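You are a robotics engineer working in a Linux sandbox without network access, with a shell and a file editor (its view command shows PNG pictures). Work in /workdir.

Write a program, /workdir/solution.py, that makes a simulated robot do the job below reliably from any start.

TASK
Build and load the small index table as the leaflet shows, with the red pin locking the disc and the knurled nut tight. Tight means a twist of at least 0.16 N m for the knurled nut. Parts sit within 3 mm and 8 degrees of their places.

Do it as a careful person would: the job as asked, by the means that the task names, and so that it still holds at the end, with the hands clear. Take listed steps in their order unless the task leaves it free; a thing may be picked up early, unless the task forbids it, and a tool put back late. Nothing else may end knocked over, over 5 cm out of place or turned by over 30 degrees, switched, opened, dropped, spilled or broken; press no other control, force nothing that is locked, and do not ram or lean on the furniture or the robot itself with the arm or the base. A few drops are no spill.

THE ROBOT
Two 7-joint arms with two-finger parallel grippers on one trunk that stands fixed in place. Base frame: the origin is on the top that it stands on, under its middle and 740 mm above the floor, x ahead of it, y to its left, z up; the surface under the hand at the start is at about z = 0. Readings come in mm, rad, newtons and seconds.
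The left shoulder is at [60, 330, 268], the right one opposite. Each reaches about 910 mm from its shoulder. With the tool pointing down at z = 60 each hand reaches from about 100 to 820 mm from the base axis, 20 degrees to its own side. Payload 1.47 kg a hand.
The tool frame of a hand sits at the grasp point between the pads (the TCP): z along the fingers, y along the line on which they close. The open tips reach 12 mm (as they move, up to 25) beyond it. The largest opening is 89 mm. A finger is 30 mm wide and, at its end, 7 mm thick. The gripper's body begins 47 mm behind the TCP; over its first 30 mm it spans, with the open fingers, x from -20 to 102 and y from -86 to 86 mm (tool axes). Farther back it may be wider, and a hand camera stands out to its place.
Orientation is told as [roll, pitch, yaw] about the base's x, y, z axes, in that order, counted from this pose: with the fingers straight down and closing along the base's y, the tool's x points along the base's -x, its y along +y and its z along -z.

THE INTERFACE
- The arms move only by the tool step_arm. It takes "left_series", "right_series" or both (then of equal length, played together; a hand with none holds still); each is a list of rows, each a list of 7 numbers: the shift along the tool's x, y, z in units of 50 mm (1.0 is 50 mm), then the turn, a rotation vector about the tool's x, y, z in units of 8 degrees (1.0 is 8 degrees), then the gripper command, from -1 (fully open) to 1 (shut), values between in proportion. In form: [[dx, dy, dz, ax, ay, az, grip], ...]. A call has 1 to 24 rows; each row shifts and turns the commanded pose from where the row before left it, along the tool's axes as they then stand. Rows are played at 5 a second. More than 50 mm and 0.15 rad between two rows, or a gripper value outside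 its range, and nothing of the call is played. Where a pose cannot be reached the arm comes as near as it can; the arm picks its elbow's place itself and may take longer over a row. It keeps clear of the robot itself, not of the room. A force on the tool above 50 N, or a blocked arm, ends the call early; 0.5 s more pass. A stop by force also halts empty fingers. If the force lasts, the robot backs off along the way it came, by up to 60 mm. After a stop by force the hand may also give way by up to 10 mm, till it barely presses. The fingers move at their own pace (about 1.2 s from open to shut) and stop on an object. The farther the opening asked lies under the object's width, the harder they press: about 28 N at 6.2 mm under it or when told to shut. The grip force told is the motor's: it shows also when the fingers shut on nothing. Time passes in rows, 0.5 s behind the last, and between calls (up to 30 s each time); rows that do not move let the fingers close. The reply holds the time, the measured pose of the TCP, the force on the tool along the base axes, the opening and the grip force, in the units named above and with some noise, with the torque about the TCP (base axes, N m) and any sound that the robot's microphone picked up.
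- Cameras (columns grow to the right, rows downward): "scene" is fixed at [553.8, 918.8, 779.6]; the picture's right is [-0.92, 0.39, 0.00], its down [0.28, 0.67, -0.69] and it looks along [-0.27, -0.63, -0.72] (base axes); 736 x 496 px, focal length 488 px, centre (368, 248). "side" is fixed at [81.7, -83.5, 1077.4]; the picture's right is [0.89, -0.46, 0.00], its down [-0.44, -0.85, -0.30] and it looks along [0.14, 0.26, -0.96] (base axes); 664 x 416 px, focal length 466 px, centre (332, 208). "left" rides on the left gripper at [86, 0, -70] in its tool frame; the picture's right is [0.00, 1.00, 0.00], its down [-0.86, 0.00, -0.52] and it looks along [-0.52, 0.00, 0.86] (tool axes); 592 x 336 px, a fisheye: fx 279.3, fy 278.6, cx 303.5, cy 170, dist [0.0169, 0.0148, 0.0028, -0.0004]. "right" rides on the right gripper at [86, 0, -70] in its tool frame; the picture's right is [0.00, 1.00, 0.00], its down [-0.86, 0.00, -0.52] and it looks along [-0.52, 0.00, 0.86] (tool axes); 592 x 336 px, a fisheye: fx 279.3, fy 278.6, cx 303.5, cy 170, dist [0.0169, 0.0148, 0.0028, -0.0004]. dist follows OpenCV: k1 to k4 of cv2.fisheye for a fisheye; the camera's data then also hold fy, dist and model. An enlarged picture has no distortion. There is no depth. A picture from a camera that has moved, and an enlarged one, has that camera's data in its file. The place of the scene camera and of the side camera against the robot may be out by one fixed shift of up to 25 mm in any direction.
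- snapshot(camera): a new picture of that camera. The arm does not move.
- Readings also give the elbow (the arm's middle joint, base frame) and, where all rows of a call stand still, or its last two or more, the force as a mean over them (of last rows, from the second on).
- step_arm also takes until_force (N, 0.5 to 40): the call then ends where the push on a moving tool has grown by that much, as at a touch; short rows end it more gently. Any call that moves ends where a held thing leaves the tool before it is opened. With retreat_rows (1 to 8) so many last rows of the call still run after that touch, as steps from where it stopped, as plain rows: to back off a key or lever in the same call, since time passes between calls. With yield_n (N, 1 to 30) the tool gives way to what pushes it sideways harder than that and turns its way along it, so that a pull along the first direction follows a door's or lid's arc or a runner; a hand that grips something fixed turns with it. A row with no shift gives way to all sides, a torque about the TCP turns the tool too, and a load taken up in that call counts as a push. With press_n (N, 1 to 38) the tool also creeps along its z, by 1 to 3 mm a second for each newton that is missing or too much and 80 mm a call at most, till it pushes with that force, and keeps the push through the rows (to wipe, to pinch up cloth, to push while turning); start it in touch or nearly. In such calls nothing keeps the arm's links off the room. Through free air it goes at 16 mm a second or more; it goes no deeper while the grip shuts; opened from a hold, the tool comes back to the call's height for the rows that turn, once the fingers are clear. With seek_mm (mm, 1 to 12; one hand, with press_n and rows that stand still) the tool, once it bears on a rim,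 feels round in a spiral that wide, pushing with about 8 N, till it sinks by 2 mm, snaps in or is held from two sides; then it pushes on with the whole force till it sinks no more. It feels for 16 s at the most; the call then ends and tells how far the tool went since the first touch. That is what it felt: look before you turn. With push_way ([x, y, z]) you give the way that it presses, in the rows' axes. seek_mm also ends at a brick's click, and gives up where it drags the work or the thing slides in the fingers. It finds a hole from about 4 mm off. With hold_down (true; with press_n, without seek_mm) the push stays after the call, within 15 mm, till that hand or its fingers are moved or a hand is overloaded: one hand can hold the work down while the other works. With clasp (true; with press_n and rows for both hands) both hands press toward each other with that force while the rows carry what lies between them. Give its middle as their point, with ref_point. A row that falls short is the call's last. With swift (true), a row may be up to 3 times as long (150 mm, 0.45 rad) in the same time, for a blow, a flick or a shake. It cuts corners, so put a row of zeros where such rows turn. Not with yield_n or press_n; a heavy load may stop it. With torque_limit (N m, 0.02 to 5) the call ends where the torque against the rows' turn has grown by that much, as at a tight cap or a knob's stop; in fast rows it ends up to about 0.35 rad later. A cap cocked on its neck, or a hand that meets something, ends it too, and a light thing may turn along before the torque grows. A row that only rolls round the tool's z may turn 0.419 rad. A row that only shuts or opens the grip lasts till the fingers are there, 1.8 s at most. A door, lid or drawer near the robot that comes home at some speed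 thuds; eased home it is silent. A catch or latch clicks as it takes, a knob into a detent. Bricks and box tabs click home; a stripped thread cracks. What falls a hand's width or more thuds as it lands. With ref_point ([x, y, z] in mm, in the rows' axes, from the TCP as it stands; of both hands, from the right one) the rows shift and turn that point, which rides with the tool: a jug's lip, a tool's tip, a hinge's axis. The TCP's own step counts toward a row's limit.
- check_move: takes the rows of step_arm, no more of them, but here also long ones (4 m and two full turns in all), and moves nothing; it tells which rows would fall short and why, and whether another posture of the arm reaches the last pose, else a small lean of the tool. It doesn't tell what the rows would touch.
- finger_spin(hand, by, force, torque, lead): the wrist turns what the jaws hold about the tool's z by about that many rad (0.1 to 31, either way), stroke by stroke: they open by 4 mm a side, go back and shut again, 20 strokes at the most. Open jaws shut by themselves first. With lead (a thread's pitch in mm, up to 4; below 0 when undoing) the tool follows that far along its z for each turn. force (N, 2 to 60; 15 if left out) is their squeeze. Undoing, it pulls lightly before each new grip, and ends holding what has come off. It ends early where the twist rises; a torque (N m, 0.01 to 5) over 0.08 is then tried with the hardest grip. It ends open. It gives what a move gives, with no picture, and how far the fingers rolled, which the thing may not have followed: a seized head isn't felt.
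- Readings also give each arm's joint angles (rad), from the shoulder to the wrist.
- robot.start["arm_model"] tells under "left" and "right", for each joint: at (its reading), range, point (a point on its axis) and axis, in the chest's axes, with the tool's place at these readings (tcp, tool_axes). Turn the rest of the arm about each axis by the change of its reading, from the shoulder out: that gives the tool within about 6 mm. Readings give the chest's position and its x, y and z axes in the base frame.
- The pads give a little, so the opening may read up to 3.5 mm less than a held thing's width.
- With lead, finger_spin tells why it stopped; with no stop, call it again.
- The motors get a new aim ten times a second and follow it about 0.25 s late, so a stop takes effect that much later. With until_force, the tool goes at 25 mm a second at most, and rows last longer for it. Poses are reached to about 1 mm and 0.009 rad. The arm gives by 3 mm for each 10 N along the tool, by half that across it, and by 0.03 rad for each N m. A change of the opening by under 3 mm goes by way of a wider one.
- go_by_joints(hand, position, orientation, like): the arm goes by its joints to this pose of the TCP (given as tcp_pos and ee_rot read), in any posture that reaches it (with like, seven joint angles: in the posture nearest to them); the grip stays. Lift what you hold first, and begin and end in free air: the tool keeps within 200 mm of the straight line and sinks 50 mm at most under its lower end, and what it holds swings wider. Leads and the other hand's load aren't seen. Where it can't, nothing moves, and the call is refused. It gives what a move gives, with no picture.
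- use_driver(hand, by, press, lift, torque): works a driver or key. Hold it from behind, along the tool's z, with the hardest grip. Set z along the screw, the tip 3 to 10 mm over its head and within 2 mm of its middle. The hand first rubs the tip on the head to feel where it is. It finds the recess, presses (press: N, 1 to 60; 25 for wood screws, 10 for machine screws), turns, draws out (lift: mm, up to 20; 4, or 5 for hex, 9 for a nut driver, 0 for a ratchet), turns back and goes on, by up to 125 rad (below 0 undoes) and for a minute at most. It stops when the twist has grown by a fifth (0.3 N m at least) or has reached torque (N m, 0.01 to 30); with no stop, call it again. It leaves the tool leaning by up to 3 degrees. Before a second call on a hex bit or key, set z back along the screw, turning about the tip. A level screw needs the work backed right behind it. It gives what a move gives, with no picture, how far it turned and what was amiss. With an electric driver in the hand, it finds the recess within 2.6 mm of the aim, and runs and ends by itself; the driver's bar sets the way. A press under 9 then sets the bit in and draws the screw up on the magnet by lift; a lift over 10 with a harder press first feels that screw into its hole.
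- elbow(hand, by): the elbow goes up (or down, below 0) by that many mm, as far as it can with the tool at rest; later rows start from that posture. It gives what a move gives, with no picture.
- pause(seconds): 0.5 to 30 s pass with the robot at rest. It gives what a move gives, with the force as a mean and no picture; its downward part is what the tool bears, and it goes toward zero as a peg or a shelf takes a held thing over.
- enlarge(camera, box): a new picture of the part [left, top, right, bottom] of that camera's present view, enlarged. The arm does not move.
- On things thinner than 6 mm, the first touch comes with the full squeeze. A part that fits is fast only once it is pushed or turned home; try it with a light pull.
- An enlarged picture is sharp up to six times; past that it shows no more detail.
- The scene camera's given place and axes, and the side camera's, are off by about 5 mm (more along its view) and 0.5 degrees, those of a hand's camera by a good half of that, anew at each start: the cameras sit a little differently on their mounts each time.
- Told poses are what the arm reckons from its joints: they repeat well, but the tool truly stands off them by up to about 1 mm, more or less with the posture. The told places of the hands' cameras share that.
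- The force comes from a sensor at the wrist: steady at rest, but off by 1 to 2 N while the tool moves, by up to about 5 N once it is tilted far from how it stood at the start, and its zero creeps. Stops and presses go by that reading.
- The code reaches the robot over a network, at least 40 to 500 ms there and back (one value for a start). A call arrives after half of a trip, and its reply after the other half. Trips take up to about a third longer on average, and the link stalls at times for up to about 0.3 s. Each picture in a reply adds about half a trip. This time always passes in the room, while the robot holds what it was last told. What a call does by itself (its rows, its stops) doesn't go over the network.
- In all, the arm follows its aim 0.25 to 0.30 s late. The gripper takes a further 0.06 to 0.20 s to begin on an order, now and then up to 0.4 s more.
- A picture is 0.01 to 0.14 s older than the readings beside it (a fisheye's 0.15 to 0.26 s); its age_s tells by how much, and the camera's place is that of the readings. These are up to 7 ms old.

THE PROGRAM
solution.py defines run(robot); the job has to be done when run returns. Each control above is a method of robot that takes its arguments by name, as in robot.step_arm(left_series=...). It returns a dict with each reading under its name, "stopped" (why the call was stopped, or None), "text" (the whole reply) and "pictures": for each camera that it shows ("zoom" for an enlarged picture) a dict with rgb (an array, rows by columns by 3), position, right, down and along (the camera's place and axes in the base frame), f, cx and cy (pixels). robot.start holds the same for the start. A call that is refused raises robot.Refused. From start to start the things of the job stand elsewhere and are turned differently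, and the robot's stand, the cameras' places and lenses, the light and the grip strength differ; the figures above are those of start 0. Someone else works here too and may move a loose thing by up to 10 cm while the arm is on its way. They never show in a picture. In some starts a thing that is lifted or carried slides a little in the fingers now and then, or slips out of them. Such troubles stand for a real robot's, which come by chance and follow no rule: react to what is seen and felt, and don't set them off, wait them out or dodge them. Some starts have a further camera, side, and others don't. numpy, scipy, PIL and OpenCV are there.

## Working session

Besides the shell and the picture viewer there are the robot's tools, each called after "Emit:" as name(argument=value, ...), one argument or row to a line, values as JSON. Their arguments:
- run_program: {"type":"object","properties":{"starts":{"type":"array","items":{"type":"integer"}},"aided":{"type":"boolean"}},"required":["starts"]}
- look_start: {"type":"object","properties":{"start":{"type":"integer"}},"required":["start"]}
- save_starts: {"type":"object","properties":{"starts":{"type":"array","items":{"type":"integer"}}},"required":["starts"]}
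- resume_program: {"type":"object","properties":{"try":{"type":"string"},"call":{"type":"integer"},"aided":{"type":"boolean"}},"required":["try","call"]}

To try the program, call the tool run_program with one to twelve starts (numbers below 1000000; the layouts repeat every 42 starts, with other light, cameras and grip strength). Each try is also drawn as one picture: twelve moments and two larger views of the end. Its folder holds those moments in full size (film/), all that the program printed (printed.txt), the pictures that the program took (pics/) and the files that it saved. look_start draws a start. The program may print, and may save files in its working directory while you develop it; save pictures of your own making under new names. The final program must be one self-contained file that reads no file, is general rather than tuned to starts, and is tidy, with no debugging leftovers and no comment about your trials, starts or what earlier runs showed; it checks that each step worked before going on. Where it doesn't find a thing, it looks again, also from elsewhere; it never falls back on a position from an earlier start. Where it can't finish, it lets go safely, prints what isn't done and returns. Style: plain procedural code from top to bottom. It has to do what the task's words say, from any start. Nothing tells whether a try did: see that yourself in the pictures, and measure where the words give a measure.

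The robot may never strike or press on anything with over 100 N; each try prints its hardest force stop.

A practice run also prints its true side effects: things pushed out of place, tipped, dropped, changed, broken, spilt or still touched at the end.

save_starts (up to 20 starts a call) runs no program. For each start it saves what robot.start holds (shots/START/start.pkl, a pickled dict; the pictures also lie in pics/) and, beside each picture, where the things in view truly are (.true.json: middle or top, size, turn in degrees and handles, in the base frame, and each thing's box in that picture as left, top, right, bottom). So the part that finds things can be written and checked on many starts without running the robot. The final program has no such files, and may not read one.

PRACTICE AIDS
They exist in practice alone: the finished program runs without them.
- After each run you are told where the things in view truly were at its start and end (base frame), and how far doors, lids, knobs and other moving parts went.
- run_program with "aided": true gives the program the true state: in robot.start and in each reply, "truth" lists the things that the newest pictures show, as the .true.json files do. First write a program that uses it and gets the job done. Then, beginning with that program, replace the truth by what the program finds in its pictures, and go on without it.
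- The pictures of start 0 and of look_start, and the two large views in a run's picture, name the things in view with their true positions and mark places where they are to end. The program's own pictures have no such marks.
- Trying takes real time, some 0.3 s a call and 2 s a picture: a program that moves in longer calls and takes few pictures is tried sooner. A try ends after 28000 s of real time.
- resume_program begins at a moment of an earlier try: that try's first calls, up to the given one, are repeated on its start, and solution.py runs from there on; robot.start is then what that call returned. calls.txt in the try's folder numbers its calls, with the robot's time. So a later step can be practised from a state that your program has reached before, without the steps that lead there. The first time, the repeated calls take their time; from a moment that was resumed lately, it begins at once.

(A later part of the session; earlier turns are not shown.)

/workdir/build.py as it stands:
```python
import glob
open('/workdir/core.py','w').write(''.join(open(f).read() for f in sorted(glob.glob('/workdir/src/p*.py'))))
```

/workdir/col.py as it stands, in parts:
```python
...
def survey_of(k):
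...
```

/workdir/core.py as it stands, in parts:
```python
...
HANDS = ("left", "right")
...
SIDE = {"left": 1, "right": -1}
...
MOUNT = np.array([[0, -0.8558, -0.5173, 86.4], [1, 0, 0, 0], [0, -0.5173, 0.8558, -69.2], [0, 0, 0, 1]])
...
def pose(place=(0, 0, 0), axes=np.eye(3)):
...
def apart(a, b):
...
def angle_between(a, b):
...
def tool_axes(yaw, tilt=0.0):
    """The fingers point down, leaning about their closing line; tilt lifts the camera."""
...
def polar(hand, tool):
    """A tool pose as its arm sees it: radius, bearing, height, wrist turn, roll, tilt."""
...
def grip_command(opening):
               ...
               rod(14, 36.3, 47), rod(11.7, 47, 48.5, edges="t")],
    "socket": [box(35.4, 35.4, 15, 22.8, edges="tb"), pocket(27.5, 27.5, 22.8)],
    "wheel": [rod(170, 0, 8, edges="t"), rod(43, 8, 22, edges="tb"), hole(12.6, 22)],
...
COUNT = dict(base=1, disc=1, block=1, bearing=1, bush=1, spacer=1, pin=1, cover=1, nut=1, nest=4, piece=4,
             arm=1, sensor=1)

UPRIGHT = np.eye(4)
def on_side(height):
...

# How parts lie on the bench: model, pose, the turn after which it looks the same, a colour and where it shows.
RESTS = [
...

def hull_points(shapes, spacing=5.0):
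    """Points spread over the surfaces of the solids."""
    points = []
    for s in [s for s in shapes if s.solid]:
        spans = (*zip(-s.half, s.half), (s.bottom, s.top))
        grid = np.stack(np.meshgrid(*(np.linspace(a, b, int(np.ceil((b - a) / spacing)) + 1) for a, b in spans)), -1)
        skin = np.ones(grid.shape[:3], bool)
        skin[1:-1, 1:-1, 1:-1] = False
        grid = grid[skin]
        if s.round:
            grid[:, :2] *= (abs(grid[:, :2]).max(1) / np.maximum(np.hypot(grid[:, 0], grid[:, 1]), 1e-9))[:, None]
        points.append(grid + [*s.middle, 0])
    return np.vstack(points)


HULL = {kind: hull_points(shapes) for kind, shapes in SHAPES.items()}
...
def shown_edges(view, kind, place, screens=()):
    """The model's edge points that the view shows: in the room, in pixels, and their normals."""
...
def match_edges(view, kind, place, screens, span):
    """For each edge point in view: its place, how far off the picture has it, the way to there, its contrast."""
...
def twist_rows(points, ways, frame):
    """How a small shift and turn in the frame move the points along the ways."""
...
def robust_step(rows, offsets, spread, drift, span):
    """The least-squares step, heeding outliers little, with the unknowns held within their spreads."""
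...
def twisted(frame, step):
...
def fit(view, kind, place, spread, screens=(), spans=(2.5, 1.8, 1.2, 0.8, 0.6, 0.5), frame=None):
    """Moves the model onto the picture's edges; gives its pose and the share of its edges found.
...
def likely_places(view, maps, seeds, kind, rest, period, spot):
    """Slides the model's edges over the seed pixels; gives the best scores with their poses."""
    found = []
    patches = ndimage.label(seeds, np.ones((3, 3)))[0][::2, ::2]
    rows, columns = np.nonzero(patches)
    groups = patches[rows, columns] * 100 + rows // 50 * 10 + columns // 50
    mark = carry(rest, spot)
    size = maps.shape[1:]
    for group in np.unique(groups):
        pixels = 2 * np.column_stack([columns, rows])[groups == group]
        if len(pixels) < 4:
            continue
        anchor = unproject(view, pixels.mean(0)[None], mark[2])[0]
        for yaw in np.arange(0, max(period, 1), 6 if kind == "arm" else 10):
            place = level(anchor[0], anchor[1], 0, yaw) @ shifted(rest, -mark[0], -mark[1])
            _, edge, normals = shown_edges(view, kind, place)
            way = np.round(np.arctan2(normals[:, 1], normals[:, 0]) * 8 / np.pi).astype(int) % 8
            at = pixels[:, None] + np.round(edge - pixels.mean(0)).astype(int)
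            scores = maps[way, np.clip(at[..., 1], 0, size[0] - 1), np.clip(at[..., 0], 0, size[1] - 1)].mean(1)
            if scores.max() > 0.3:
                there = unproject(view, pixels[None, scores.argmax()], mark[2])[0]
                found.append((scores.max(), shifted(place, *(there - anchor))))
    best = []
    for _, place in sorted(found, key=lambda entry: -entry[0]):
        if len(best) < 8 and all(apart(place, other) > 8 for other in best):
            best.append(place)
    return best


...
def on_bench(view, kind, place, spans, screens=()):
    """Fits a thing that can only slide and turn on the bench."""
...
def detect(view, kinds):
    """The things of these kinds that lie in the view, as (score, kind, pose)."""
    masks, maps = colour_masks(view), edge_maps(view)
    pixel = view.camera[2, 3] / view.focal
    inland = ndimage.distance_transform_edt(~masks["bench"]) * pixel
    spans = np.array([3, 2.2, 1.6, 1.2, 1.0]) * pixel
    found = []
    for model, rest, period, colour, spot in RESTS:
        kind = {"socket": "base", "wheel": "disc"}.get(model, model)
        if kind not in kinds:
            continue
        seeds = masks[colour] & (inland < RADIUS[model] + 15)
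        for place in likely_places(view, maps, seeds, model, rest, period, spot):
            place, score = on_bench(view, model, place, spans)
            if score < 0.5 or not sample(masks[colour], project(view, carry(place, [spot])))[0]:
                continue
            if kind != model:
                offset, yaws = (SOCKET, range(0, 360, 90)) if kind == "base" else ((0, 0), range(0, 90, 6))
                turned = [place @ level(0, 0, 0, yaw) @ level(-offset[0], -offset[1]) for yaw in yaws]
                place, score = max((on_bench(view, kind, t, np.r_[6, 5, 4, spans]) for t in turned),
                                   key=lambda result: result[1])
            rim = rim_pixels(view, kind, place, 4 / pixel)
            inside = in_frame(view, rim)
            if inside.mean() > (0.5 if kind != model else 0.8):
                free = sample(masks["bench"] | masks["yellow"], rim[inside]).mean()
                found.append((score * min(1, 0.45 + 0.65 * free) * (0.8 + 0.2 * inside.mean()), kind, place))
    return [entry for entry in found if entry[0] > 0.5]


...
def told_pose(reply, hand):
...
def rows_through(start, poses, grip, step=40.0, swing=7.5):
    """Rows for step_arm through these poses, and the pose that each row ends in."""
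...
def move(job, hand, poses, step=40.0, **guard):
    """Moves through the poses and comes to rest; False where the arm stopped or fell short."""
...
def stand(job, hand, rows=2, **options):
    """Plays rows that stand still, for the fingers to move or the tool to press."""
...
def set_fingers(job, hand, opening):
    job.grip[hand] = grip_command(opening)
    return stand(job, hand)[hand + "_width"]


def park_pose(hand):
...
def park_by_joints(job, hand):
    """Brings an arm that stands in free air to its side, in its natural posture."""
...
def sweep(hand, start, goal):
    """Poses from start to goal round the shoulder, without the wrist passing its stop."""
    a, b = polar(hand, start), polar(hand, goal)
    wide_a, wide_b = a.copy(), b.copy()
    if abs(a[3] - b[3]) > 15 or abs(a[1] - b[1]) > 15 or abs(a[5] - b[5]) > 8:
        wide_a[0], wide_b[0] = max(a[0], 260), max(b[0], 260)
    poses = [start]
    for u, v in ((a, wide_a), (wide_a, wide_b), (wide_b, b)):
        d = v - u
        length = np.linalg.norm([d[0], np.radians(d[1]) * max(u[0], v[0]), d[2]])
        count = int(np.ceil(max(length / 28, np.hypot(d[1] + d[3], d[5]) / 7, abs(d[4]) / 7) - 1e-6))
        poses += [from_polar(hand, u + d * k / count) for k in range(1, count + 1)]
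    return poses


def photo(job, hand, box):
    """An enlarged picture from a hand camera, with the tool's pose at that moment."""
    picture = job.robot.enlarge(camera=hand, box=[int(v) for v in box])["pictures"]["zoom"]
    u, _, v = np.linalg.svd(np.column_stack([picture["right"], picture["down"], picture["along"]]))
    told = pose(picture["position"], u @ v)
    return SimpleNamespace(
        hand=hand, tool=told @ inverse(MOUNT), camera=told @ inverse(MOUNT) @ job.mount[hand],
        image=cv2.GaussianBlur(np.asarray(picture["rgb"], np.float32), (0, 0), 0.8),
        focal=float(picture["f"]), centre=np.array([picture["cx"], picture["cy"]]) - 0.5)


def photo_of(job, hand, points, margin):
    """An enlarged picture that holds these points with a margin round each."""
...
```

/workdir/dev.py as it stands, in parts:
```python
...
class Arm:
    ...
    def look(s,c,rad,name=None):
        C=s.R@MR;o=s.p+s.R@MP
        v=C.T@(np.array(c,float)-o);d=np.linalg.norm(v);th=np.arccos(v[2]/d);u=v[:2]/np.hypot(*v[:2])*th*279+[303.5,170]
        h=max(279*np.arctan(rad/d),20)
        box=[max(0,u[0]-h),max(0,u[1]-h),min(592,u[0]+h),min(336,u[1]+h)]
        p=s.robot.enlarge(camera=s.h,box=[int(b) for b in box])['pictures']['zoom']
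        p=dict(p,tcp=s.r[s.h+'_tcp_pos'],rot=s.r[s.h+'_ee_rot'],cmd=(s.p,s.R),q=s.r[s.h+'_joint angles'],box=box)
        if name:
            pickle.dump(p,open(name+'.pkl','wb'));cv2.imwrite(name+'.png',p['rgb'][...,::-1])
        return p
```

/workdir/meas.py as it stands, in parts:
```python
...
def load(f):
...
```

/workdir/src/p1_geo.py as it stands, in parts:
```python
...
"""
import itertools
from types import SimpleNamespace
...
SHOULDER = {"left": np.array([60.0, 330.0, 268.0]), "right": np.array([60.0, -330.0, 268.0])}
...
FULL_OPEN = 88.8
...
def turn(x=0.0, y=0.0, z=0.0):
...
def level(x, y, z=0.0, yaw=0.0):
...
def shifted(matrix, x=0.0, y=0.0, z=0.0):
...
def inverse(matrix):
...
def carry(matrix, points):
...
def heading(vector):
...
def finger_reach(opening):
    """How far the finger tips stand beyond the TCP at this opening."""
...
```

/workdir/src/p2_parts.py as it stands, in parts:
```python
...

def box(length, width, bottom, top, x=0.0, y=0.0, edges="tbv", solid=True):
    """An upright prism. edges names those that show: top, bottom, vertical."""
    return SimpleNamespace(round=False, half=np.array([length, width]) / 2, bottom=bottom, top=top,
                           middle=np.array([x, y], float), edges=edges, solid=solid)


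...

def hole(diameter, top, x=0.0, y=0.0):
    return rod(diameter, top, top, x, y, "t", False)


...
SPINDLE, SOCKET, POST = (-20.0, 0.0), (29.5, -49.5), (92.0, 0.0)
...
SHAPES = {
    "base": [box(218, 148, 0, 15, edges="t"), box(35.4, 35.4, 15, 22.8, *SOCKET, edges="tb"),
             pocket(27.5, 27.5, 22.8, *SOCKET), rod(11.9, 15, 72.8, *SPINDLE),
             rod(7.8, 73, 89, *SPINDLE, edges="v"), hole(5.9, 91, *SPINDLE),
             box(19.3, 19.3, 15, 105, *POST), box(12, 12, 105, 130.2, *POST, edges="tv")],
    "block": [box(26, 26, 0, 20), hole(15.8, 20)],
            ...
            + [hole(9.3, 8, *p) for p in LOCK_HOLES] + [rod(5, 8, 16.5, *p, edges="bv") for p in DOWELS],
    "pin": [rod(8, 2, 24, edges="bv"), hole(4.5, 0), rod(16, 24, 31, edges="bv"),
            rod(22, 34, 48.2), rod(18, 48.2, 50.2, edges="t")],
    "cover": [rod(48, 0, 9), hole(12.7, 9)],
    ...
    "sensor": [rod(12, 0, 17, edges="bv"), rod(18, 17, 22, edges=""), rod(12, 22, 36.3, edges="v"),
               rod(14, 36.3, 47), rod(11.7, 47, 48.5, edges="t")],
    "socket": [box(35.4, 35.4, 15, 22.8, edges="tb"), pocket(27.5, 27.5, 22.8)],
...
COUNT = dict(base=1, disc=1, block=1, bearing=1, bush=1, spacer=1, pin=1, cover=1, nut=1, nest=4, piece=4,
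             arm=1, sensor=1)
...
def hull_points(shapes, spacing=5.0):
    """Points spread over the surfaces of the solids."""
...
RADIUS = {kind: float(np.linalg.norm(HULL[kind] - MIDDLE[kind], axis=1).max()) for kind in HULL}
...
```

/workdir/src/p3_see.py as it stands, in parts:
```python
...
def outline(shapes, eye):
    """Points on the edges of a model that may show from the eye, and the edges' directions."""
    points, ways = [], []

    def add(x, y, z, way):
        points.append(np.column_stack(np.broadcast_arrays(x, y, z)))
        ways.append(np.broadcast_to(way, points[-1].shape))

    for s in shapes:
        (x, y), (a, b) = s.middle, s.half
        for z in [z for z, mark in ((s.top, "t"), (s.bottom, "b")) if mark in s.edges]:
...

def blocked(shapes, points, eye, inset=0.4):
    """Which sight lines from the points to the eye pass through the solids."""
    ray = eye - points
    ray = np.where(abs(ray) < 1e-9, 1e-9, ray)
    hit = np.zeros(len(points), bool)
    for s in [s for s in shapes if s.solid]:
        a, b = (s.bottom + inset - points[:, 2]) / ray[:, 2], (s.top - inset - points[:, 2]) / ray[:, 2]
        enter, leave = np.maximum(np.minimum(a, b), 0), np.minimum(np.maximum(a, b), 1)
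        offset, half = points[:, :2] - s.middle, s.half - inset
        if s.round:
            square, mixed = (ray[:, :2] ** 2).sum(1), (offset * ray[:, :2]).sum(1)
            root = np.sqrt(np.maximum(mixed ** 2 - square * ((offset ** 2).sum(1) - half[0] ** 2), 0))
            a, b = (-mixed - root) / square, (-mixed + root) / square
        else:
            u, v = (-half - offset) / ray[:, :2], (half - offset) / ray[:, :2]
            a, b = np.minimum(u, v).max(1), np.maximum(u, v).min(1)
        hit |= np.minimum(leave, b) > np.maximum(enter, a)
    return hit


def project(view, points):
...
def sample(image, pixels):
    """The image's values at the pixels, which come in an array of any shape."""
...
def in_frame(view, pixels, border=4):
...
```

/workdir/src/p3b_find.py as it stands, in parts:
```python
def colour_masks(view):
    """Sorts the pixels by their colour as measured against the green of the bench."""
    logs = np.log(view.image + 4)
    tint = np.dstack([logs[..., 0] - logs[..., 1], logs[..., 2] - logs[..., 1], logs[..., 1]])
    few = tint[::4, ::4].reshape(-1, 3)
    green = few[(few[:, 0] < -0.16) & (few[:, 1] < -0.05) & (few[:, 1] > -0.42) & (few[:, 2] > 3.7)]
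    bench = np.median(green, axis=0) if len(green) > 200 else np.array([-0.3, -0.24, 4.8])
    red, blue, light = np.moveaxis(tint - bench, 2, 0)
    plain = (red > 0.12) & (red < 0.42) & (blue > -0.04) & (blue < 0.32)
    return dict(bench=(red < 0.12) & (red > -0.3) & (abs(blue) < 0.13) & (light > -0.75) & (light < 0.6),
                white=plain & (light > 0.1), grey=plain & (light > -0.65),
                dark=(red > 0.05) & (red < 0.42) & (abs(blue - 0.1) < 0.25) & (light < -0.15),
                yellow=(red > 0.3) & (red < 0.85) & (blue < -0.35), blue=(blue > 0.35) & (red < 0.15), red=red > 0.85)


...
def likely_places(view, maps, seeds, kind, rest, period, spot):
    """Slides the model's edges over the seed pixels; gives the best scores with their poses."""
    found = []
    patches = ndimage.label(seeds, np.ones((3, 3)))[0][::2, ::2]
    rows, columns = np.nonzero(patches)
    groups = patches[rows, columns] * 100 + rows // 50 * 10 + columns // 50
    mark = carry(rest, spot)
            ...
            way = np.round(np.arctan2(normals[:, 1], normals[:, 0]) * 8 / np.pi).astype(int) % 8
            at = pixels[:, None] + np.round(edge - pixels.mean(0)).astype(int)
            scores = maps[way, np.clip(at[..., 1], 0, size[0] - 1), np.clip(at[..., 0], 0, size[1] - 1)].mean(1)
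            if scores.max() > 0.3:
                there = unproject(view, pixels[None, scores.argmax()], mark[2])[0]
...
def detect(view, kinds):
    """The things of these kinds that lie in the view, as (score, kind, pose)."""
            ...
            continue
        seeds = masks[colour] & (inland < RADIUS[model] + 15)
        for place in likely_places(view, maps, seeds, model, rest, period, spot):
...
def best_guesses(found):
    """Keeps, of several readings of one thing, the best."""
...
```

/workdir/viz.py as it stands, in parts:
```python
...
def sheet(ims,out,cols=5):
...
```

View /workdir/pics/a.png

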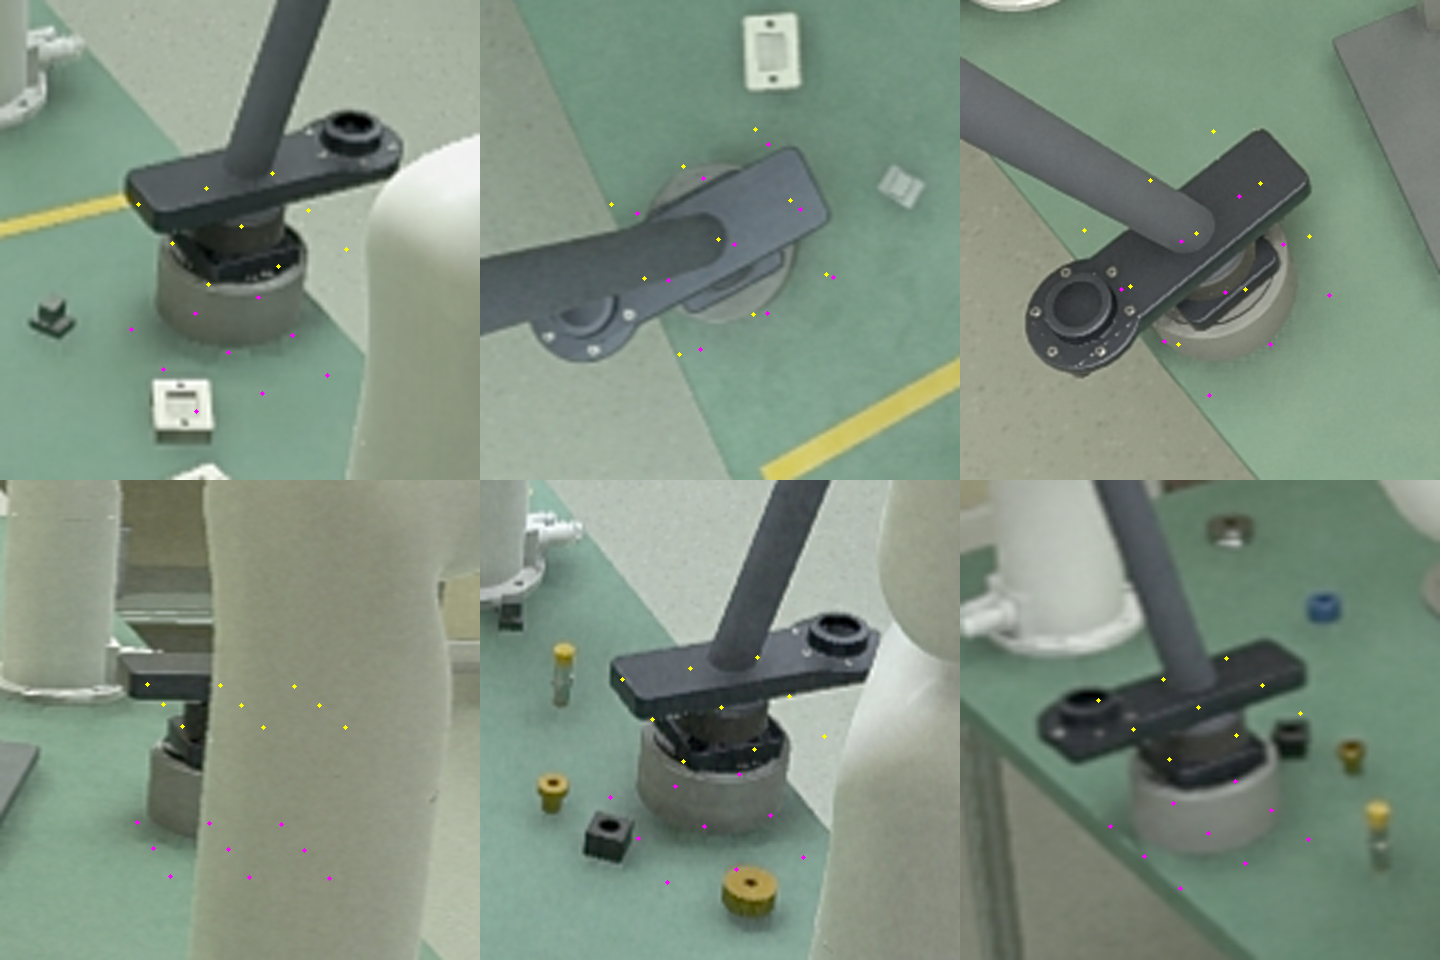

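```bash
cd /workdir && python3 - <<'E'
s=open('src/p2_parts.py').read()
s=s.replace('''    "pin": [rod(8, 2, 24, edges="bv"), hole(4.5, 0), rod(16, 24, 31, edges="bv"),
            rod(22, 34, 48.2), rod(18, 48.2, 50.2, edges="t")],''','''    "pin": [rod(8, 2, 24, edges="v"), rod(4.5, 0, 2, edges="b"), rod(16, 24, 31, edges="bv"),
            rod(18, 31, 34, edges=""), rod(22, 34, 48.2, edges="v"), rod(18, 48.2, 50.2, edges="t")],''')
s=s.replace('''rod(14, 36.3, 47), rod(11.7, 47, 48.5, edges="t")],''','''rod(14, 36.3, 47, edges="tbv"), rod(11.7, 47, 48.5, edges="")],''').replace('rod(14, 36.3, 47, edges="tbv")','rod(14, 36.3, 47)')
s=s.replace('''def box(length''','''def prism(is_round, length, width, bottom, top, x, y, edges, solid):
    """An upright prism, with points along those of its edges that show: top, bottom, vertical."""
    a, b, points, ways = length / 2, width / 2, [np.zeros((0, 3))], [np.zeros((0, 3))]

    def add(px, py, pz, way):
        points.append(np.column_stack(np.broadcast_arrays(x + px, y + py, pz)))
        ways.append(np.broadcast_to(way, points[-1].shape))

    for z in [z for z, mark in ((top, "t"), (bottom, "b")) if mark in edges]:
        if is_round:
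            t = np.linspace(0, 2 * np.pi, int(np.clip(a * 3 + 8, 12, 60)), endpoint=False)
            add(a * np.cos(t), a * np.sin(t), z, np.column_stack([-np.sin(t), np.cos(t), 0 * t]))
            continue
        along, across = (np.linspace(-0.76, 0.76, int(np.clip(h, 6, 20))) * h for h in (a, b))
        for side in (-1, 1):
            add(along, side * b, z, [1.0, 0, 0])
            add(side * a, across, z, [0, 1.0, 0])
    heights = bottom + (top - bottom) * np.linspace(0.2, 0.8, int(np.clip((top - bottom) / 2.2, 3, 16)))
    if "v" in edges and not is_round:
        for i, j in itertools.product((-1, 1), repeat=2):
            add(i * a, j * b, heights, [0, 0, 1.0])
    return SimpleNamespace(round=is_round, half=np.array([a, b]), bottom=bottom, top=top, solid=solid,
                           middle=np.array([x, y], float), points=np.vstack(points), ways=np.vstack(ways),
                           flanks=heights if is_round and "v" in edges else None)


def box(length''')
i=s.index('    """An upright prism. edges');j=s.index('def hole')
s=s[:i]+'''    return prism(False, length, width, bottom, top, x, y, edges, solid)


def rod(diameter, bottom, top, x=0.0, y=0.0, edges="tbv", solid=True):
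    return prism(True, diameter, diameter, bottom, top, x, y, edges, solid)


'''+s[j:]
s+='''
def grip(point, low, widths, slides=(0,), gap=3.5):
    """Where the pads hold a part: a point between them, how low on it the tips may go, its width for each
    closing direction (None: it is round), how far aside the pads may sit, how far they open to let go."""
    return SimpleNamespace(point=np.array(point, float), low=low, widths=widths, slides=slides, gap=gap)


GRIPS = {
    "block": grip((0, 0, 16), 10, {0: 26, 90: 26}),
    "bearing": grip((0, 0, 12), 7.8, {None: 42}),
    "bush": grip((0, 0, 20), 16.3, {None: 21}),
    "spacer": grip((0, 0, 11), 4, {None: 28}),
    "disc": grip((0, 0, 18), 10.5, {None: 43}),
    "pin": grip((0, 0, 42), 34, {None: 22}),
    "cover": grip((0, 0, 7), 2, {None: 48}),
    "nut": grip((0, 0, 16), 9, {None: 34}),
    "nest": grip((0, 0, 9), 3, {0: 50, 90: 36}, (0, -19, 19), 2.5),
    "piece": grip((0, 0, 17), 10.5, {0: 11.2, 90: 15.5}),
    "arm": grip((26, 0, 12), 4, {90: 24}),
    "sensor": grip((0, 0, 43), 35, {None: 14}),
}
SYMMETRY = dict(block=90, disc=90, nest=180, piece=180, arm=360)


def step(name, kind, host, seat, depth):
    """One step of the leaflet: the seat is told in the base's frame, depth is how far the part sinks into it."""
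    return SimpleNamespace(name=name, kind=kind, host=host, seat=seat, depth=depth)


NEST_SEATS = [level(*SPINDLE, 53, 90 * k) @ level(56, 0, 0, 90) for k in range(4)]
STEPS = [
    step("lock block", "block", "base", level(*SOCKET, 15), 8),
    step("thrust bearing", "bearing", "base", level(*SPINDLE, 15), 76),
    step("lock bush", "bush", "lock block", level(*SOCKET, 20.5), 14.5),
    step("spindle spacer", "spacer", "base", level(*SPINDLE, 29), 62),
    step("index disc", "disc", "base", level(*SPINDLE, 45), 46),
    step("red pin", "pin", "index disc", level(*SOCKET, 29), 24),
    step("hub cover", "cover", "base", level(*SPINDLE, 67), 24),
    step("knurled nut", "nut", "base", level(*SPINDLE, 76), 15),
    *(step(f"nest block {k + 1}", "nest", "index disc", seat, 9) for k, seat in enumerate(NEST_SEATS)),
    *(step(f"test piece {k + 1}", "piece", f"nest block {k + 1}", shifted(seat, z=5), 8)
      for k, seat in enumerate(NEST_SEATS)),
    step("sensor arm", "arm", "base", level(64, 0, 105), 26),
    step("sensor", "sensor", "sensor arm", level(35.5, 0, 101), 17),
]

'''
open('src/p2_parts.py','w').write(s)
s=open('src/p3_see.py').read()
i=s.index('    points, ways = [], []');j=s.index('def blocked')
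s=s[:i]+'''    points, ways = [s.points for s in shapes], [s.ways for s in shapes]
    for s in [s for s in shapes if s.flanks is not None]:
        toward, radius = eye[:2] - s.middle, s.half[0]
        for side in (-1, 1):
            t = np.arctan2(toward[1], toward[0]) + side * np.arccos(radius / max(radius, np.hypot(*toward)))
            points.append(s.flanks[:, None] * [0, 0, 1] + [*(s.middle + radius * np.array([np.cos(t), np.sin(t)])), 0])
            ways.append(0 * points[-1] + [0, 0, 1])
    return np.vstack(points), np.vstack(ways)


'''+s[j:]
open('src/p3_see.py','w').write(s)
s=open('src/p3b_find.py').read()
s=s.replace('''(inland < RADIUS[model] + 15)''','''(inland < (55 if model == "socket" else RADIUS[model] + 5))''')
s=s.replace('''            at = pixels[:, None] + np.round(edge - pixels.mean(0)).astype(int)
            scores = maps[way, np.clip(at[..., 1], 0, size[0] - 1), np.clip(at[..., 0], 0, size[1] - 1)].mean(1)
            if scores.max() > 0.3:''','''            at = np.round(edge - pixels.mean(0)).astype(int) @ [1, size[1]] + way * size[0] * size[1]
            scores = maps.take((pixels @ [1, size[1]])[:, None] + at, mode="clip").mean(1)
            if scores.max() > 0.36:''')
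s=s.replace("white=plain & (light > 0.1)","white=plain & (light > -0.1)")
open('src/p3b_find.py','w').write(s)
E
cat > src/p3c_room.py <<'E'

# ------------------------------------------------------------------ the room round the gripper

MAP_CORNER, MAP_SIZE = np.array([-140.0, -800.0]), (1900, 1000)
MARGINS = (1, 3, 6, 12)
TRUNK = [rod(108, 0, 60), rod(90, 0, 100), box(200, 58, 0, 126, -27), rod(128, 0, 14, 60, 330), rod(128, 0, 14, 60, -330)]
POLES = [rod(96, 0, 330, 60, 330), rod(96, 0, 330, 60, -330), rod(44, 0, 500, -5)]
STATURE = 65


def gripper_shapes(opening):
    """The gripper as groups of solids in the tool's frame: fingers, palm, camera, wrist."""
    tip, groups = finger_reach(opening), [[], [], [], []]
    for side in (-1, 1):
        for group, thickness, near, far in ((0, 7, 0, 6), (0, 14.5, 6, 44), (1, 32, 44, 60)):
            groups[group].append(box(30, thickness, tip - far, tip - near, 0, side * (opening + thickness) / 2, ""))
    groups[1] += [box(36, max(opening + 84, 144), -100, min(tip - 60, -47), edges=""), box(60, 90, -60, -46.5, edges=""),
                  box(80, 100, -150, -60, edges="")]
    groups[2].append(box(43, 44, -110, -68, 91.5, edges=""))
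    groups[3].append(rod(96, -290, -150, edges=""))
    return groups


@functools.lru_cache(maxsize=None)
def gripper_points(opening):
    return [hull_points(shapes, spacing) for shapes, spacing in zip(gripper_shapes(opening), (6, 11, 9, 20))]


def finger_screen(tool, opening):
    groups = gripper_shapes(opening)
    return groups[0] + groups[1][:2], tool


def stamp(heights, shapes, place):
    """Raises the height map to the solids."""
    for s in [s for s in shapes if s.solid]:
        points = carry(place, hull_points([s], 3.0 if s.half[0] < 30 else 12.0))
        corners = cv2.convexHull(np.round(points[:, :2] - MAP_CORNER).astype(np.int32))
        covered = cv2.fillConvexPoly(np.zeros(MAP_SIZE, np.int16), corners, int(round(points[:, 2].max())))
        np.maximum(heights, covered, out=heights)


def grown(image, radius):
    return cv2.dilate(image, cv2.getStructuringElement(cv2.MORPH_ELLIPSE, (2 * radius + 1,) * 2))


def silhouettes(view, bodies):
    mask = np.zeros(view.image.shape[:2], np.uint8)
    for shapes, place in bodies:
        for s in [s for s in shapes if s.solid]:
            points = carry(place, hull_points([s], max(6.0, s.half[0] / 4)))
            if carry(inverse(view.camera), points)[:, 2].min() > 15:
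                cv2.fillConvexPoly(mask, cv2.convexHull(np.round(project(view, points)).astype(np.int32)), 1)
    return grown(mask, 6) > 0


def tape_cells(yellow):
    """The band of cells that the line of yellow tape runs in."""
    rows, columns = np.indices(yellow.shape)
    lines = [np.round(rows + slope * columns).astype(int) + 100 for slope in np.linspace(-0.12, 0.12, 25)]
    counts = [ndimage.uniform_filter1d(np.bincount(line[yellow], minlength=1) * 1.0, 7) for line in lines]
    best = int(np.argmax([count.max() for count in counts]))
    return (abs(lines[best] - counts[best].argmax()) < 8) & (counts[best].max() > 100)


def map_strangers(views, things):
    """A height map of what stands on the bench besides the parts: other work, leaflets, the wall."""
    rows, columns = np.indices((MAP_SIZE[0] // 2, MAP_SIZE[1] // 2))
    cells = np.column_stack([2 * columns.ravel() + MAP_CORNER[0], 2 * rows.ravel() + MAP_CORNER[1], 0 * rows.ravel()])
    bench, yellow, excused, covered = (np.zeros(rows.shape, bool) for _ in range(4))
    for view in views:
        masks, pixels = colour_masks(view), project(view, cells).reshape(*rows.shape, 2)
        shown = in_frame(view, pixels) & ~sample(silhouettes(view, [finger_screen(view.tool, FULL_OPEN)]), pixels)
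        known = silhouettes(view, [(SHAPES[t.kind], t.place) for t in things] + [(TRUNK + POLES, np.eye(4))])
        for total, mask in ((bench, masks["bench"]), (yellow, masks["yellow"]), (excused, known)):
            total |= shown & sample(mask, pixels)
        covered |= shown
    bench |= tape_cells(yellow) & ndimage.binary_dilation(yellow, iterations=2)
    strange = ndimage.binary_opening(covered & ~bench & ~excused, iterations=2)
    heights = np.where(ndimage.binary_fill_holes(strange), STATURE, 0)
    last = np.where(ndimage.binary_opening(bench, iterations=3), columns, 0).max(1)
    wall = np.percentile(last[last > 250], 75) if (last > 250).any() else columns.max()
    foot = ndimage.minimum_filter1d(np.where(last > 250, last, wall), 9)[:, None]
    heights = np.where(columns > foot, np.maximum(heights, np.minimum(40 + 3.5 * (columns - foot), 300)), heights)
    heights[columns > wall] = 600
    heights = grown(cv2.resize(heights.astype(np.int16), MAP_SIZE[::-1], interpolation=cv2.INTER_NEAREST), 2)
    stamp(heights, TRUNK, np.eye(4))
    return heights


def map_room(job, without=None):
    """Renews the height maps, one for each margin that the gripper may keep."""
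    heights = job.strangers.copy()
    for thing in [t for t in job.things if t is not without]:
        stamp(heights, SHAPES[thing.kind], thing.place)
    job.heights = np.dstack([grown(heights, margin) for margin in MARGINS])


def heights_under(job, points):
    return sample(job.heights, points[:, :2] - MAP_CORNER)


def wrist_place(hand, tool):
    """Where the arm's wrist joint stands for this pose of the tool."""
    flange = tool[:3, 3] - 247 * tool[:3, 2]
    outward = np.cross(tool[:3, 2], turn(z=heading(flange - SHOULDER[hand]))[:, 1])
    return flange - 76 * outward / max(np.linalg.norm(outward), 1e-6)


BALL = 55 * np.array([v for v in itertools.product((-1, 0, 1), repeat=3) if any(v)]) / 1.4


def crowding(job, hand, tool, opening):
    """A cost for how near the gripper comes to other things; infinite where it would touch."""
    groups = [carry(tool, points) for points in gripper_points(opening)] + [wrist_place(hand, tool) + BALL]
    cost = 0.0
    for points, room, prices in zip(groups, (0, 0.5, 1, 1, 1), [(4, 1.5, 0.4)] + [(6, 3, 1)] * 4):
        hit = (points[:, 2:] - room * np.array(MARGINS) + 0.6 < heights_under(job, points)).any(0)
        cost += np.inf if hit[0] else max([0] + [price for price, near in zip(prices, hit[1:]) if near])
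    points = np.vstack(groups[:4])
    gap = min(np.linalg.norm(points[:, :2] - s.middle, axis=1).min() - s.half[0] for s in POLES)
    return cost + (np.inf if gap < 0 else max(0.0, 30 - gap) / 10)


def headroom(job, hand, tool, opening, load=None):
    """How much higher the tool has to be for the gripper and its load to pass over everything."""
    points = np.vstack(gripper_points(opening) + ([] if load is None else [load]))
    points = np.vstack([carry(tool, points), wrist_place(hand, tool) + BALL])
    return max(0.0, float((heights_under(job, points)[:, -1] + 22 - points[:, 2]).max()))

E
sed -i 's/^import itertools/import functools\nimport itertools/' src/p1_geo.py; python3 build.py
cat > t.py <<'E'
from viz import *
import time,sys
ims=[]
for k in map(int,sys.argv[2:]):
    V=survey_of(k);t=time.time();F=[]
    for v in V: F+=detect(v,COUNT)
    G=best_guesses(F);T=[]
    for kind in COUNT: T+=[SimpleNamespace(kind=kind,place=P,score=s) for s,kk,P in G if kk==kind][:COUNT[kind]]
    t1=time.time();job=SimpleNamespace(things=T,strangers=map_strangers(V,T));t2=time.time();map_room(job)
    print(k,len(T),' '.join(f'{x.kind[:3]}{x.score:.2f}' for x in T if x.score<.8),np.round([t1-t,t2-t1,time.time()-t2],1))
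    pickle.dump((T,job.strangers),open(f'pics/room{k}.pkl','wb'))
    h=job.heights[...,0].T[::-1,::-1];ims.append(cv2.resize(cv2.applyColorMap((np.sqrt(np.clip(h,0,300)/300)*255).astype(np.uint8),cv2.COLORMAP_TURBO),None,fx=.4,fy=.4,interpolation=cv2.INTER_NEAREST)[...,::-1])
sheet(ims,sys.argv[1],1)
E
export OMP_NUM_THREADS=1; python3 t.py pics/a.png 0 3 9 & python3 t.py pics/b.png 5 15 17; wait; python3 tile.py pics/a.png 2 0 1 pics/a.png pics/b.png
```

```text
0 19 pin0.73 pie0.76 sen0.78 [16.5  0.8  0. ]
3 19 pin0.66 pie0.77 [11.3  0.8  0. ]
9 18 bus0.72 pin0.67 pie0.69 [13.   0.9  0. ]
5 19 pin0.74 [18.3  0.8  0. ]
15 19 bas0.72 dis0.69 spa0.66 pin0.74 nut0.72 [12.1  0.8  0. ]
17 19 bas0.76 sen0.66 [10.6  0.8  0. ]
```

View /workdir/pics/a.png

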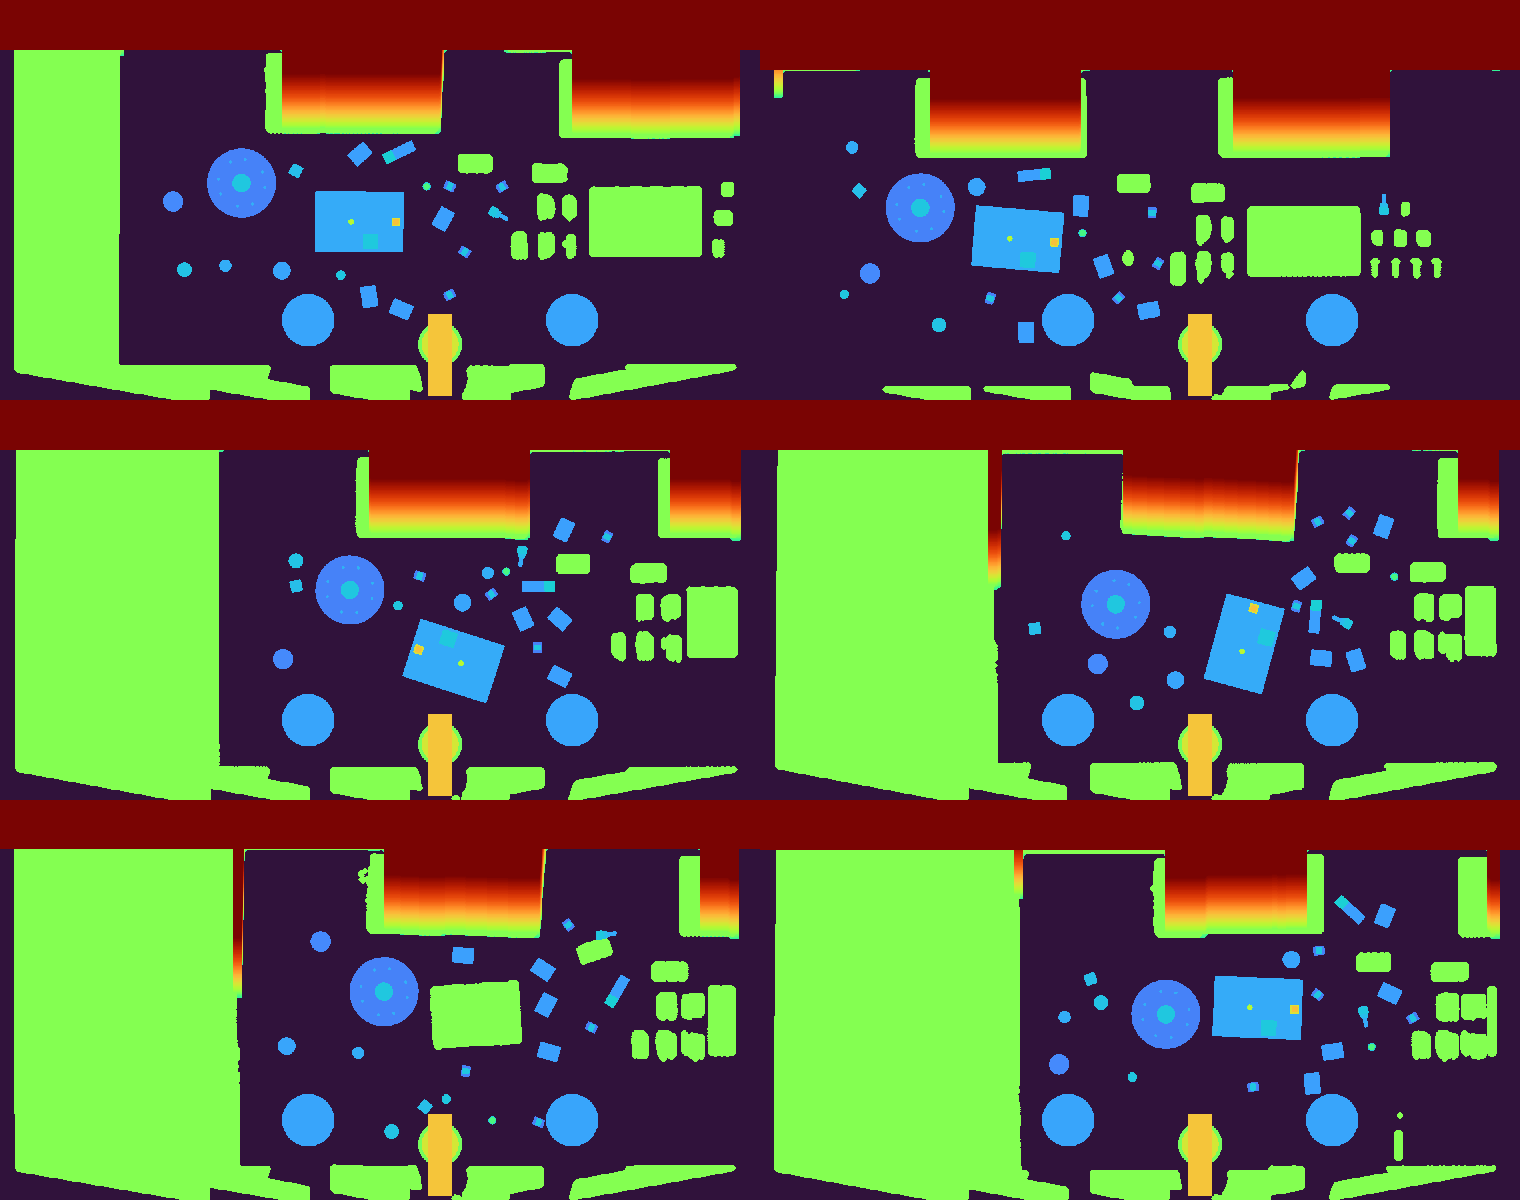

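```bash
cd /workdir && python3 - <<'E'
s=open('src/p2_parts.py').read()
s=s.replace('''    "socket": [box''','''    "holder": [box(80, 40, 0, 19, edges="tb"), hole(13.6, 19, -17.5), hole(9.5, 19, 17.5)],
    "socket": [box''')
s=s.replace("arm=1, sensor=1)","arm=1, sensor=1, holder=1)")
i=s.index('# How parts lie');j=s.index('def hull_points')
s=s[:i]+'''# How parts lie on the bench: model, pose, the turn after which it looks the same, colours and where they show.
RESTS = [
    ("socket", UPRIGHT, 90, [("white", (0, 15.7, 23))]),
    ("wheel", UPRIGHT, 0, [("grey", (14, 0, 22))]),
    ("block", UPRIGHT, 90, [("dark", (10.5, 0, 20))]),
    ("bearing", UPRIGHT, 0, [("grey", (14, 0, 14)), ("grey", (-14, 0, 14))]),
    ("bush", UPRIGHT, 0, [("yellow", (7.3, 0, 22)), ("yellow", (-7.3, 0, 22)), ("yellow", (0, 7.3, 22))]),
    ("spacer", UPRIGHT, 0, [("blue", (10, 0, 16)), ("blue", (-10, 0, 16))]),
    ("pin", on_side(11), 360, [("red", (0, 0, 41)), ("red", (0, 0, 28)), ("grey", (0, 0, 6)), ("grey", (0, 0, 16))]),
    ("cover", UPRIGHT, 0, [("dark", (15, 0, 9)), ("dark", (-15, 0, 9))]),
    ("nut", UPRIGHT, 0, [("yellow", (10, 0, 21.5)), ("yellow", (-10, 0, 21.5))]),
    ("nest", UPRIGHT, 180, [("white", (0, 14, 13)), ("white", (0, -14, 13))]),
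    ("piece", UPRIGHT, 180, [("grey", (0, 0, 22))]),
    ("arm", UPRIGHT, 360, [("blue", (-5, 0, 13)), ("blue", (37, 0, 25))]),
    ("sensor", UPRIGHT, 0, [("yellow", (0, 0, 48.5))]),
    ("holder", UPRIGHT, 360, [("dark", (0, 0, 19)), ("dark", (32, 0, 19)), ("dark", (-32, 0, 19))]),
]


'''+s[j:]
open('src/p2_parts.py','w').write(s)
s=open('src/p3b_find.py').read()
s=s.replace("for model, rest, period, colour, spot in RESTS:","for model, rest, period, marks in RESTS:")
s=s.replace('''        seeds = masks[colour] &''','''        colour, spot = marks[0]
        seeds = masks[colour] &''')
s=s.replace('''            if kind != model:
                offset''','''            near = np.array(list(itertools.product((-1, 0, 1), repeat=2))) * 1.5 / pixel
            wrong = sum(not sample(masks[c], project(view, carry(place, [p])) + near).any() for c, p in marks)
            if kind != model:
                offset''')
s=s.replace("(0.5 if kind != model else 0.8)","(0.3 if kind != model else 0.8)")
s=s.replace("found.append((score * min(1, 0.45 + 0.65 * free) * (0.8 + 0.2 * inside.mean()), kind, place))","score *= min(1, 0.45 + 0.65 * free) * (0.8 + 0.2 * inside.mean()) * 0.8 ** wrong\n                found.append((score, kind, place))")
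s=s.replace('6 if kind == "arm" else 10','6 if RADIUS[kind] > 40 else 10')
open('src/p3b_find.py','w').write(s)
s=open('src/p3c_room.py').read()
i=s.index('    last = np.where(');j=s.index('    heights[columns > wall]')
s=s[:i]+'''    bare = np.where(ndimage.binary_opening(bench, iterations=3), columns, 0)
    wall = np.percentile(bare.max(1)[bare.max(1) > 300], 75)
    foot = np.where(columns < wall - 30, bare, 0).max(1)
    foot = ndimage.minimum_filter1d(np.where((foot > 260) & (foot < wall - 45), foot, wall), 5)[:, None]
    heights = np.where(columns > foot, np.maximum(heights, np.minimum(40 + 3.5 * (columns - foot), 300)), heights)
'''+s[j:]
open('src/p3c_room.py','w').write(s)
s=open('src/p4_move.py').read()
s=s.replace("wide_a[0], wide_b[0] = max(a[0], 260), max(b[0], 260)","wide_a[0], wide_b[0] = np.clip([a[0], b[0]], 260, 420 if abs(a[1] - b[1]) > 15 else 700)")
s=s.replace('''    job.grip[hand] = grip_command(opening)
    return stand(job, hand)[hand + "_width"]''','''    job.opening[hand], job.grip[hand] = opening, grip_command(opening)
    return stand(job, hand)[hand + "_width"]''')
s=s.replace('''def photo(job, hand, box):''','''def travel(job, hand, goal, load=None):
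    """Goes to the goal, or to as far above it as is safe, passing over whatever stands in the way."""
    poses = sweep(hand, job.aim[hand], goal)
    floor = np.array([p[2, 3] + headroom(job, hand, p, job.opening[hand], load) for p in poses])
    index = np.arange(len(poses))
    heights = (ndimage.maximum_filter1d(floor, 3) - 25 * abs(index[:, None] - index)).max(1)
    path = [shifted(p, z=min(h, 450) - p[2, 3]) for p, h in zip([*poses, goal], [*heights, floor[-1]])]
    return move(job, hand, path, 40 if load is None else 30)


def use(job, hand):
    """Gets the other arm out of this one's way."""
    other = HANDS[1 - HANDS.index(hand)]
    if apart(job.aim[other], park_pose(other)) > 20:
        park(job, other)
    job.hand = hand


def park(job, hand):
    travel(job, hand, park_pose(hand))
    if job.aim[hand][2, 3] > 250:
        park_by_joints(job, hand)


def reach_cost(hand, tool):
    """A cost for how near the arm is to the ends of its reach and of its wrist's turn."""
    _, bearing, _, wrist, _, tilt = polar(hand, tool)
    span, wrist = np.linalg.norm(wrist_place(hand, tool) - SHOULDER[hand]), min(wrist, 360 - wrist)
    if not 120 < span < 643 or wrist < 14 or abs(bearing) > 150 or abs(tilt) > 81:
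        return np.inf
    return max(0, span - 560) / 40 + max(0, 190 - span) / 20 + max(0, 60 - wrist) / 25


def reachable(job, hand, tool, opening, above=60):
    """Asks the robot whether the arm can come to this pose from above."""
    use(job, hand)
    start = job.aim[hand]
    poses = sweep(hand, shifted(start, z=max(0, 120 - start[2, 3])), shifted(tool, z=above))
    poses = [poses[k] for k in np.unique(np.linspace(0, len(poses) - 1, 22).round().astype(int))]
    rows, _ = rows_through(start, poses + [tool], grip_command(opening), 1e6, 1e6)
    try:
        return "every row is in reach" in job.robot.check_move(**{hand + "_series": rows})["text"]
    except job.robot.Refused:
        return False


def photo(job, hand, box):''')
open('src/p4_move.py','w').write(s)
E
cat > src/p5_look.py <<'E'

# ------------------------------------------------------------------ looking round

def overhead(point, height, yaw, tilt=20):
    """The tool's pose that has its camera this high over the point."""
    axes = tool_axes(yaw, tilt)
    return pose(np.array([point[0], point[1], height]) - axes @ MOUNT[:3, 3], axes)


def survey(job, shift=0.0):
    """Pictures of the whole bench from above."""
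    views = []
    for hand, stations in (("right", (-470, -215)), ("left", (790, 540, 290, 40))):
        use(job, hand)
        job.opening[hand], job.grip[hand] = FULL_OPEN, -1.0
        for y in stations:
            travel(job, hand, overhead((340 - abs(shift) / 2, y + shift), 500, -90 * SIDE[hand]))
            views += [photo(job, hand, (left, 0, left + 220, 220)) for left in (112, 275)]
    return views


def new_thing(kind, place):
    return SimpleNamespace(kind=kind, place=place, seat=None, relays=0)


def is_taken(job, kind, place, others):
    """Whether this sighting is one of the other things, or was found false before."""
    here = middle(kind, place)[:2]
    return (any(np.linalg.norm(here - middle(t.kind, t.place)[:2]) < 0.6 * RADIUS[t.kind] for t in others)
            or any(k == kind and np.linalg.norm(here - xy) < 15 for k, xy in job.false_sightings))


def take_stock(job, views):
    """Lists the loose things that the survey shows and maps everything else on the bench."""
    for view in views:
        view.camera = view.tool @ job.mount[view.hand]
    fitted = list(job.fitted.values())
    wanted = {kind: count - sum(t.kind == kind for t in fitted) for kind, count in COUNT.items()}
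    found = [entry for view in views for entry in detect(view, [kind for kind in wanted if wanted[kind]])]
    job.things = fitted.copy()
    for _, kind, place in best_guesses(found):
        if wanted[kind] and not is_taken(job, kind, place, fitted):
            wanted[kind] -= 1
            job.things.append(new_thing(kind, place))
    job.strangers = map_strangers(views, job.things)
    map_room(job)


def viewpoints(job, hand, point, heights_and_wrists):
    """Goes to each pose over the point that the arm can reach, and yields there."""
    bearing = heading(point - SHOULDER[hand])
    for height, wrist, tilt, aside in heights_and_wrists:
        tool = overhead(point, height, bearing + wrist, tilt)
        tool = tool @ pose(((tilt - 20) * height / 160, aside, 0))
        if (reach_cost(hand, tool) < 2.5 and headroom(job, hand, tool, FULL_OPEN) < 60
                and reachable(job, hand, tool, FULL_OPEN, 0) and travel(job, hand, tool)):
            yield


def calibrate(job, hand):
    """Finds how the hand's camera truly sits, from several views of the largest thing in easy reach."""
    radii = [np.linalg.norm(t.place[:2, 3] - SHOULDER[hand][:2]) for t in job.things]
    near = [(RADIUS[t.kind] - max(0, r - 560) - max(0, 220 - r), k) for k, (t, r) in enumerate(zip(job.things, radii))
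            if r < 720 and RADIUS[t.kind] > 20]
    if not near:
        return
    thing, views = job.things[max(near)[1]], []
    low, centre = max(170, 2.1 * RADIUS[thing.kind]), middle(thing.kind, thing.place) * [1, 1, 0]
    plan = [(low, 65, 0, 0), (low + 60, 115, 15, 70), (low, 160, 0, 0), (low + 60, 205, 15, -70), (low, 250, 0, 0),
            (low, 295, 0, 0)]
    for _ in viewpoints(job, hand, centre, plan):
        views.append(photo_of(job, hand, [centre], RADIUS[thing.kind] + 12))
    seen = [on_bench(view, thing.kind, thing.place, (9, 7, 5, 4, 3, 2, 1.5)) for view in views]
    views = [view for view, (_, score) in zip(views, seen) if score > 0.5]
    if len(views) < 2:
        return
    spread = np.r_[3, 3, 3, 0.4, 0.4, 0.4, 10, 10, 0.1, 0.01, 0.01, 3, [0.5, 0.5, 0.5, 0.1, 0.1, 0.1] * len(views)]
    total, start = np.zeros(len(spread)), thing.place
    starts = [place for place, score in seen if score > 0.5]
    for k, span in enumerate((1.5, 2, 1.5, 1.2, 1.0, 0.8, 0.8)):
        job.mount[hand] = MOUNT @ pose(total[:3], turn(*total[3:6]))
        thing.place = twisted(pose(centre), total[6:12]) @ start
        rows, offsets = [], []
        for n, view in enumerate(views):
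            own = slice(12 + 6 * n, 18 + 6 * n)
            view.camera = view.tool @ pose(total[own][:3], turn(*total[own][3:])) @ job.mount[hand]
            matched = thing.place if k else starts[n]
            points, offset, ways, contrast = match_edges(view, thing.kind, matched,
                                                         [finger_screen(view.tool, FULL_OPEN)], span)
            offset = offset + ((points - carry(thing.place @ inverse(matched), points)) * ways).sum(1)
            block = np.zeros((len(points), len(spread)))
            block[:, :6], block[:, own] = -twist_rows(points, ways, view.camera), -twist_rows(points, ways, view.tool)
            block[:, 6:12] = twist_rows(points, ways, pose(centre))
            rows.append(block[contrast > 1.5])
            offsets.append(offset[contrast > 1.5])
        total += robust_step(np.vstack(rows), np.concatenate(offsets), spread, total, span)
    job.mount[hand] = MOUNT @ pose(total[:3], turn(*total[3:6]))


def look_again(job, thing, hands=HANDS):
    """Looks from higher up round the place where the thing was; True if it is found there."""
    point, others = middle(thing.kind, thing.place), [t for t in job.things if t is not thing and t.seat is None]
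    height = 480 if RADIUS[thing.kind] > 60 else 360
    for hand in sorted(hands, key=lambda h: abs(np.linalg.norm(point[:2] - SHOULDER[h][:2]) - 380)):
        plan = [(height, wrist, 20, 0) for wrist in (180, 120, 240, 70, 290)]
        for count, _ in enumerate(viewpoints(job, hand, point, plan)):
            view = photo(job, hand, (188, 0, 418, 230))
            for score, kind, place in best_guesses(detect(view, [thing.kind])):
                if score > 0.58 and not is_taken(job, kind, place, others):
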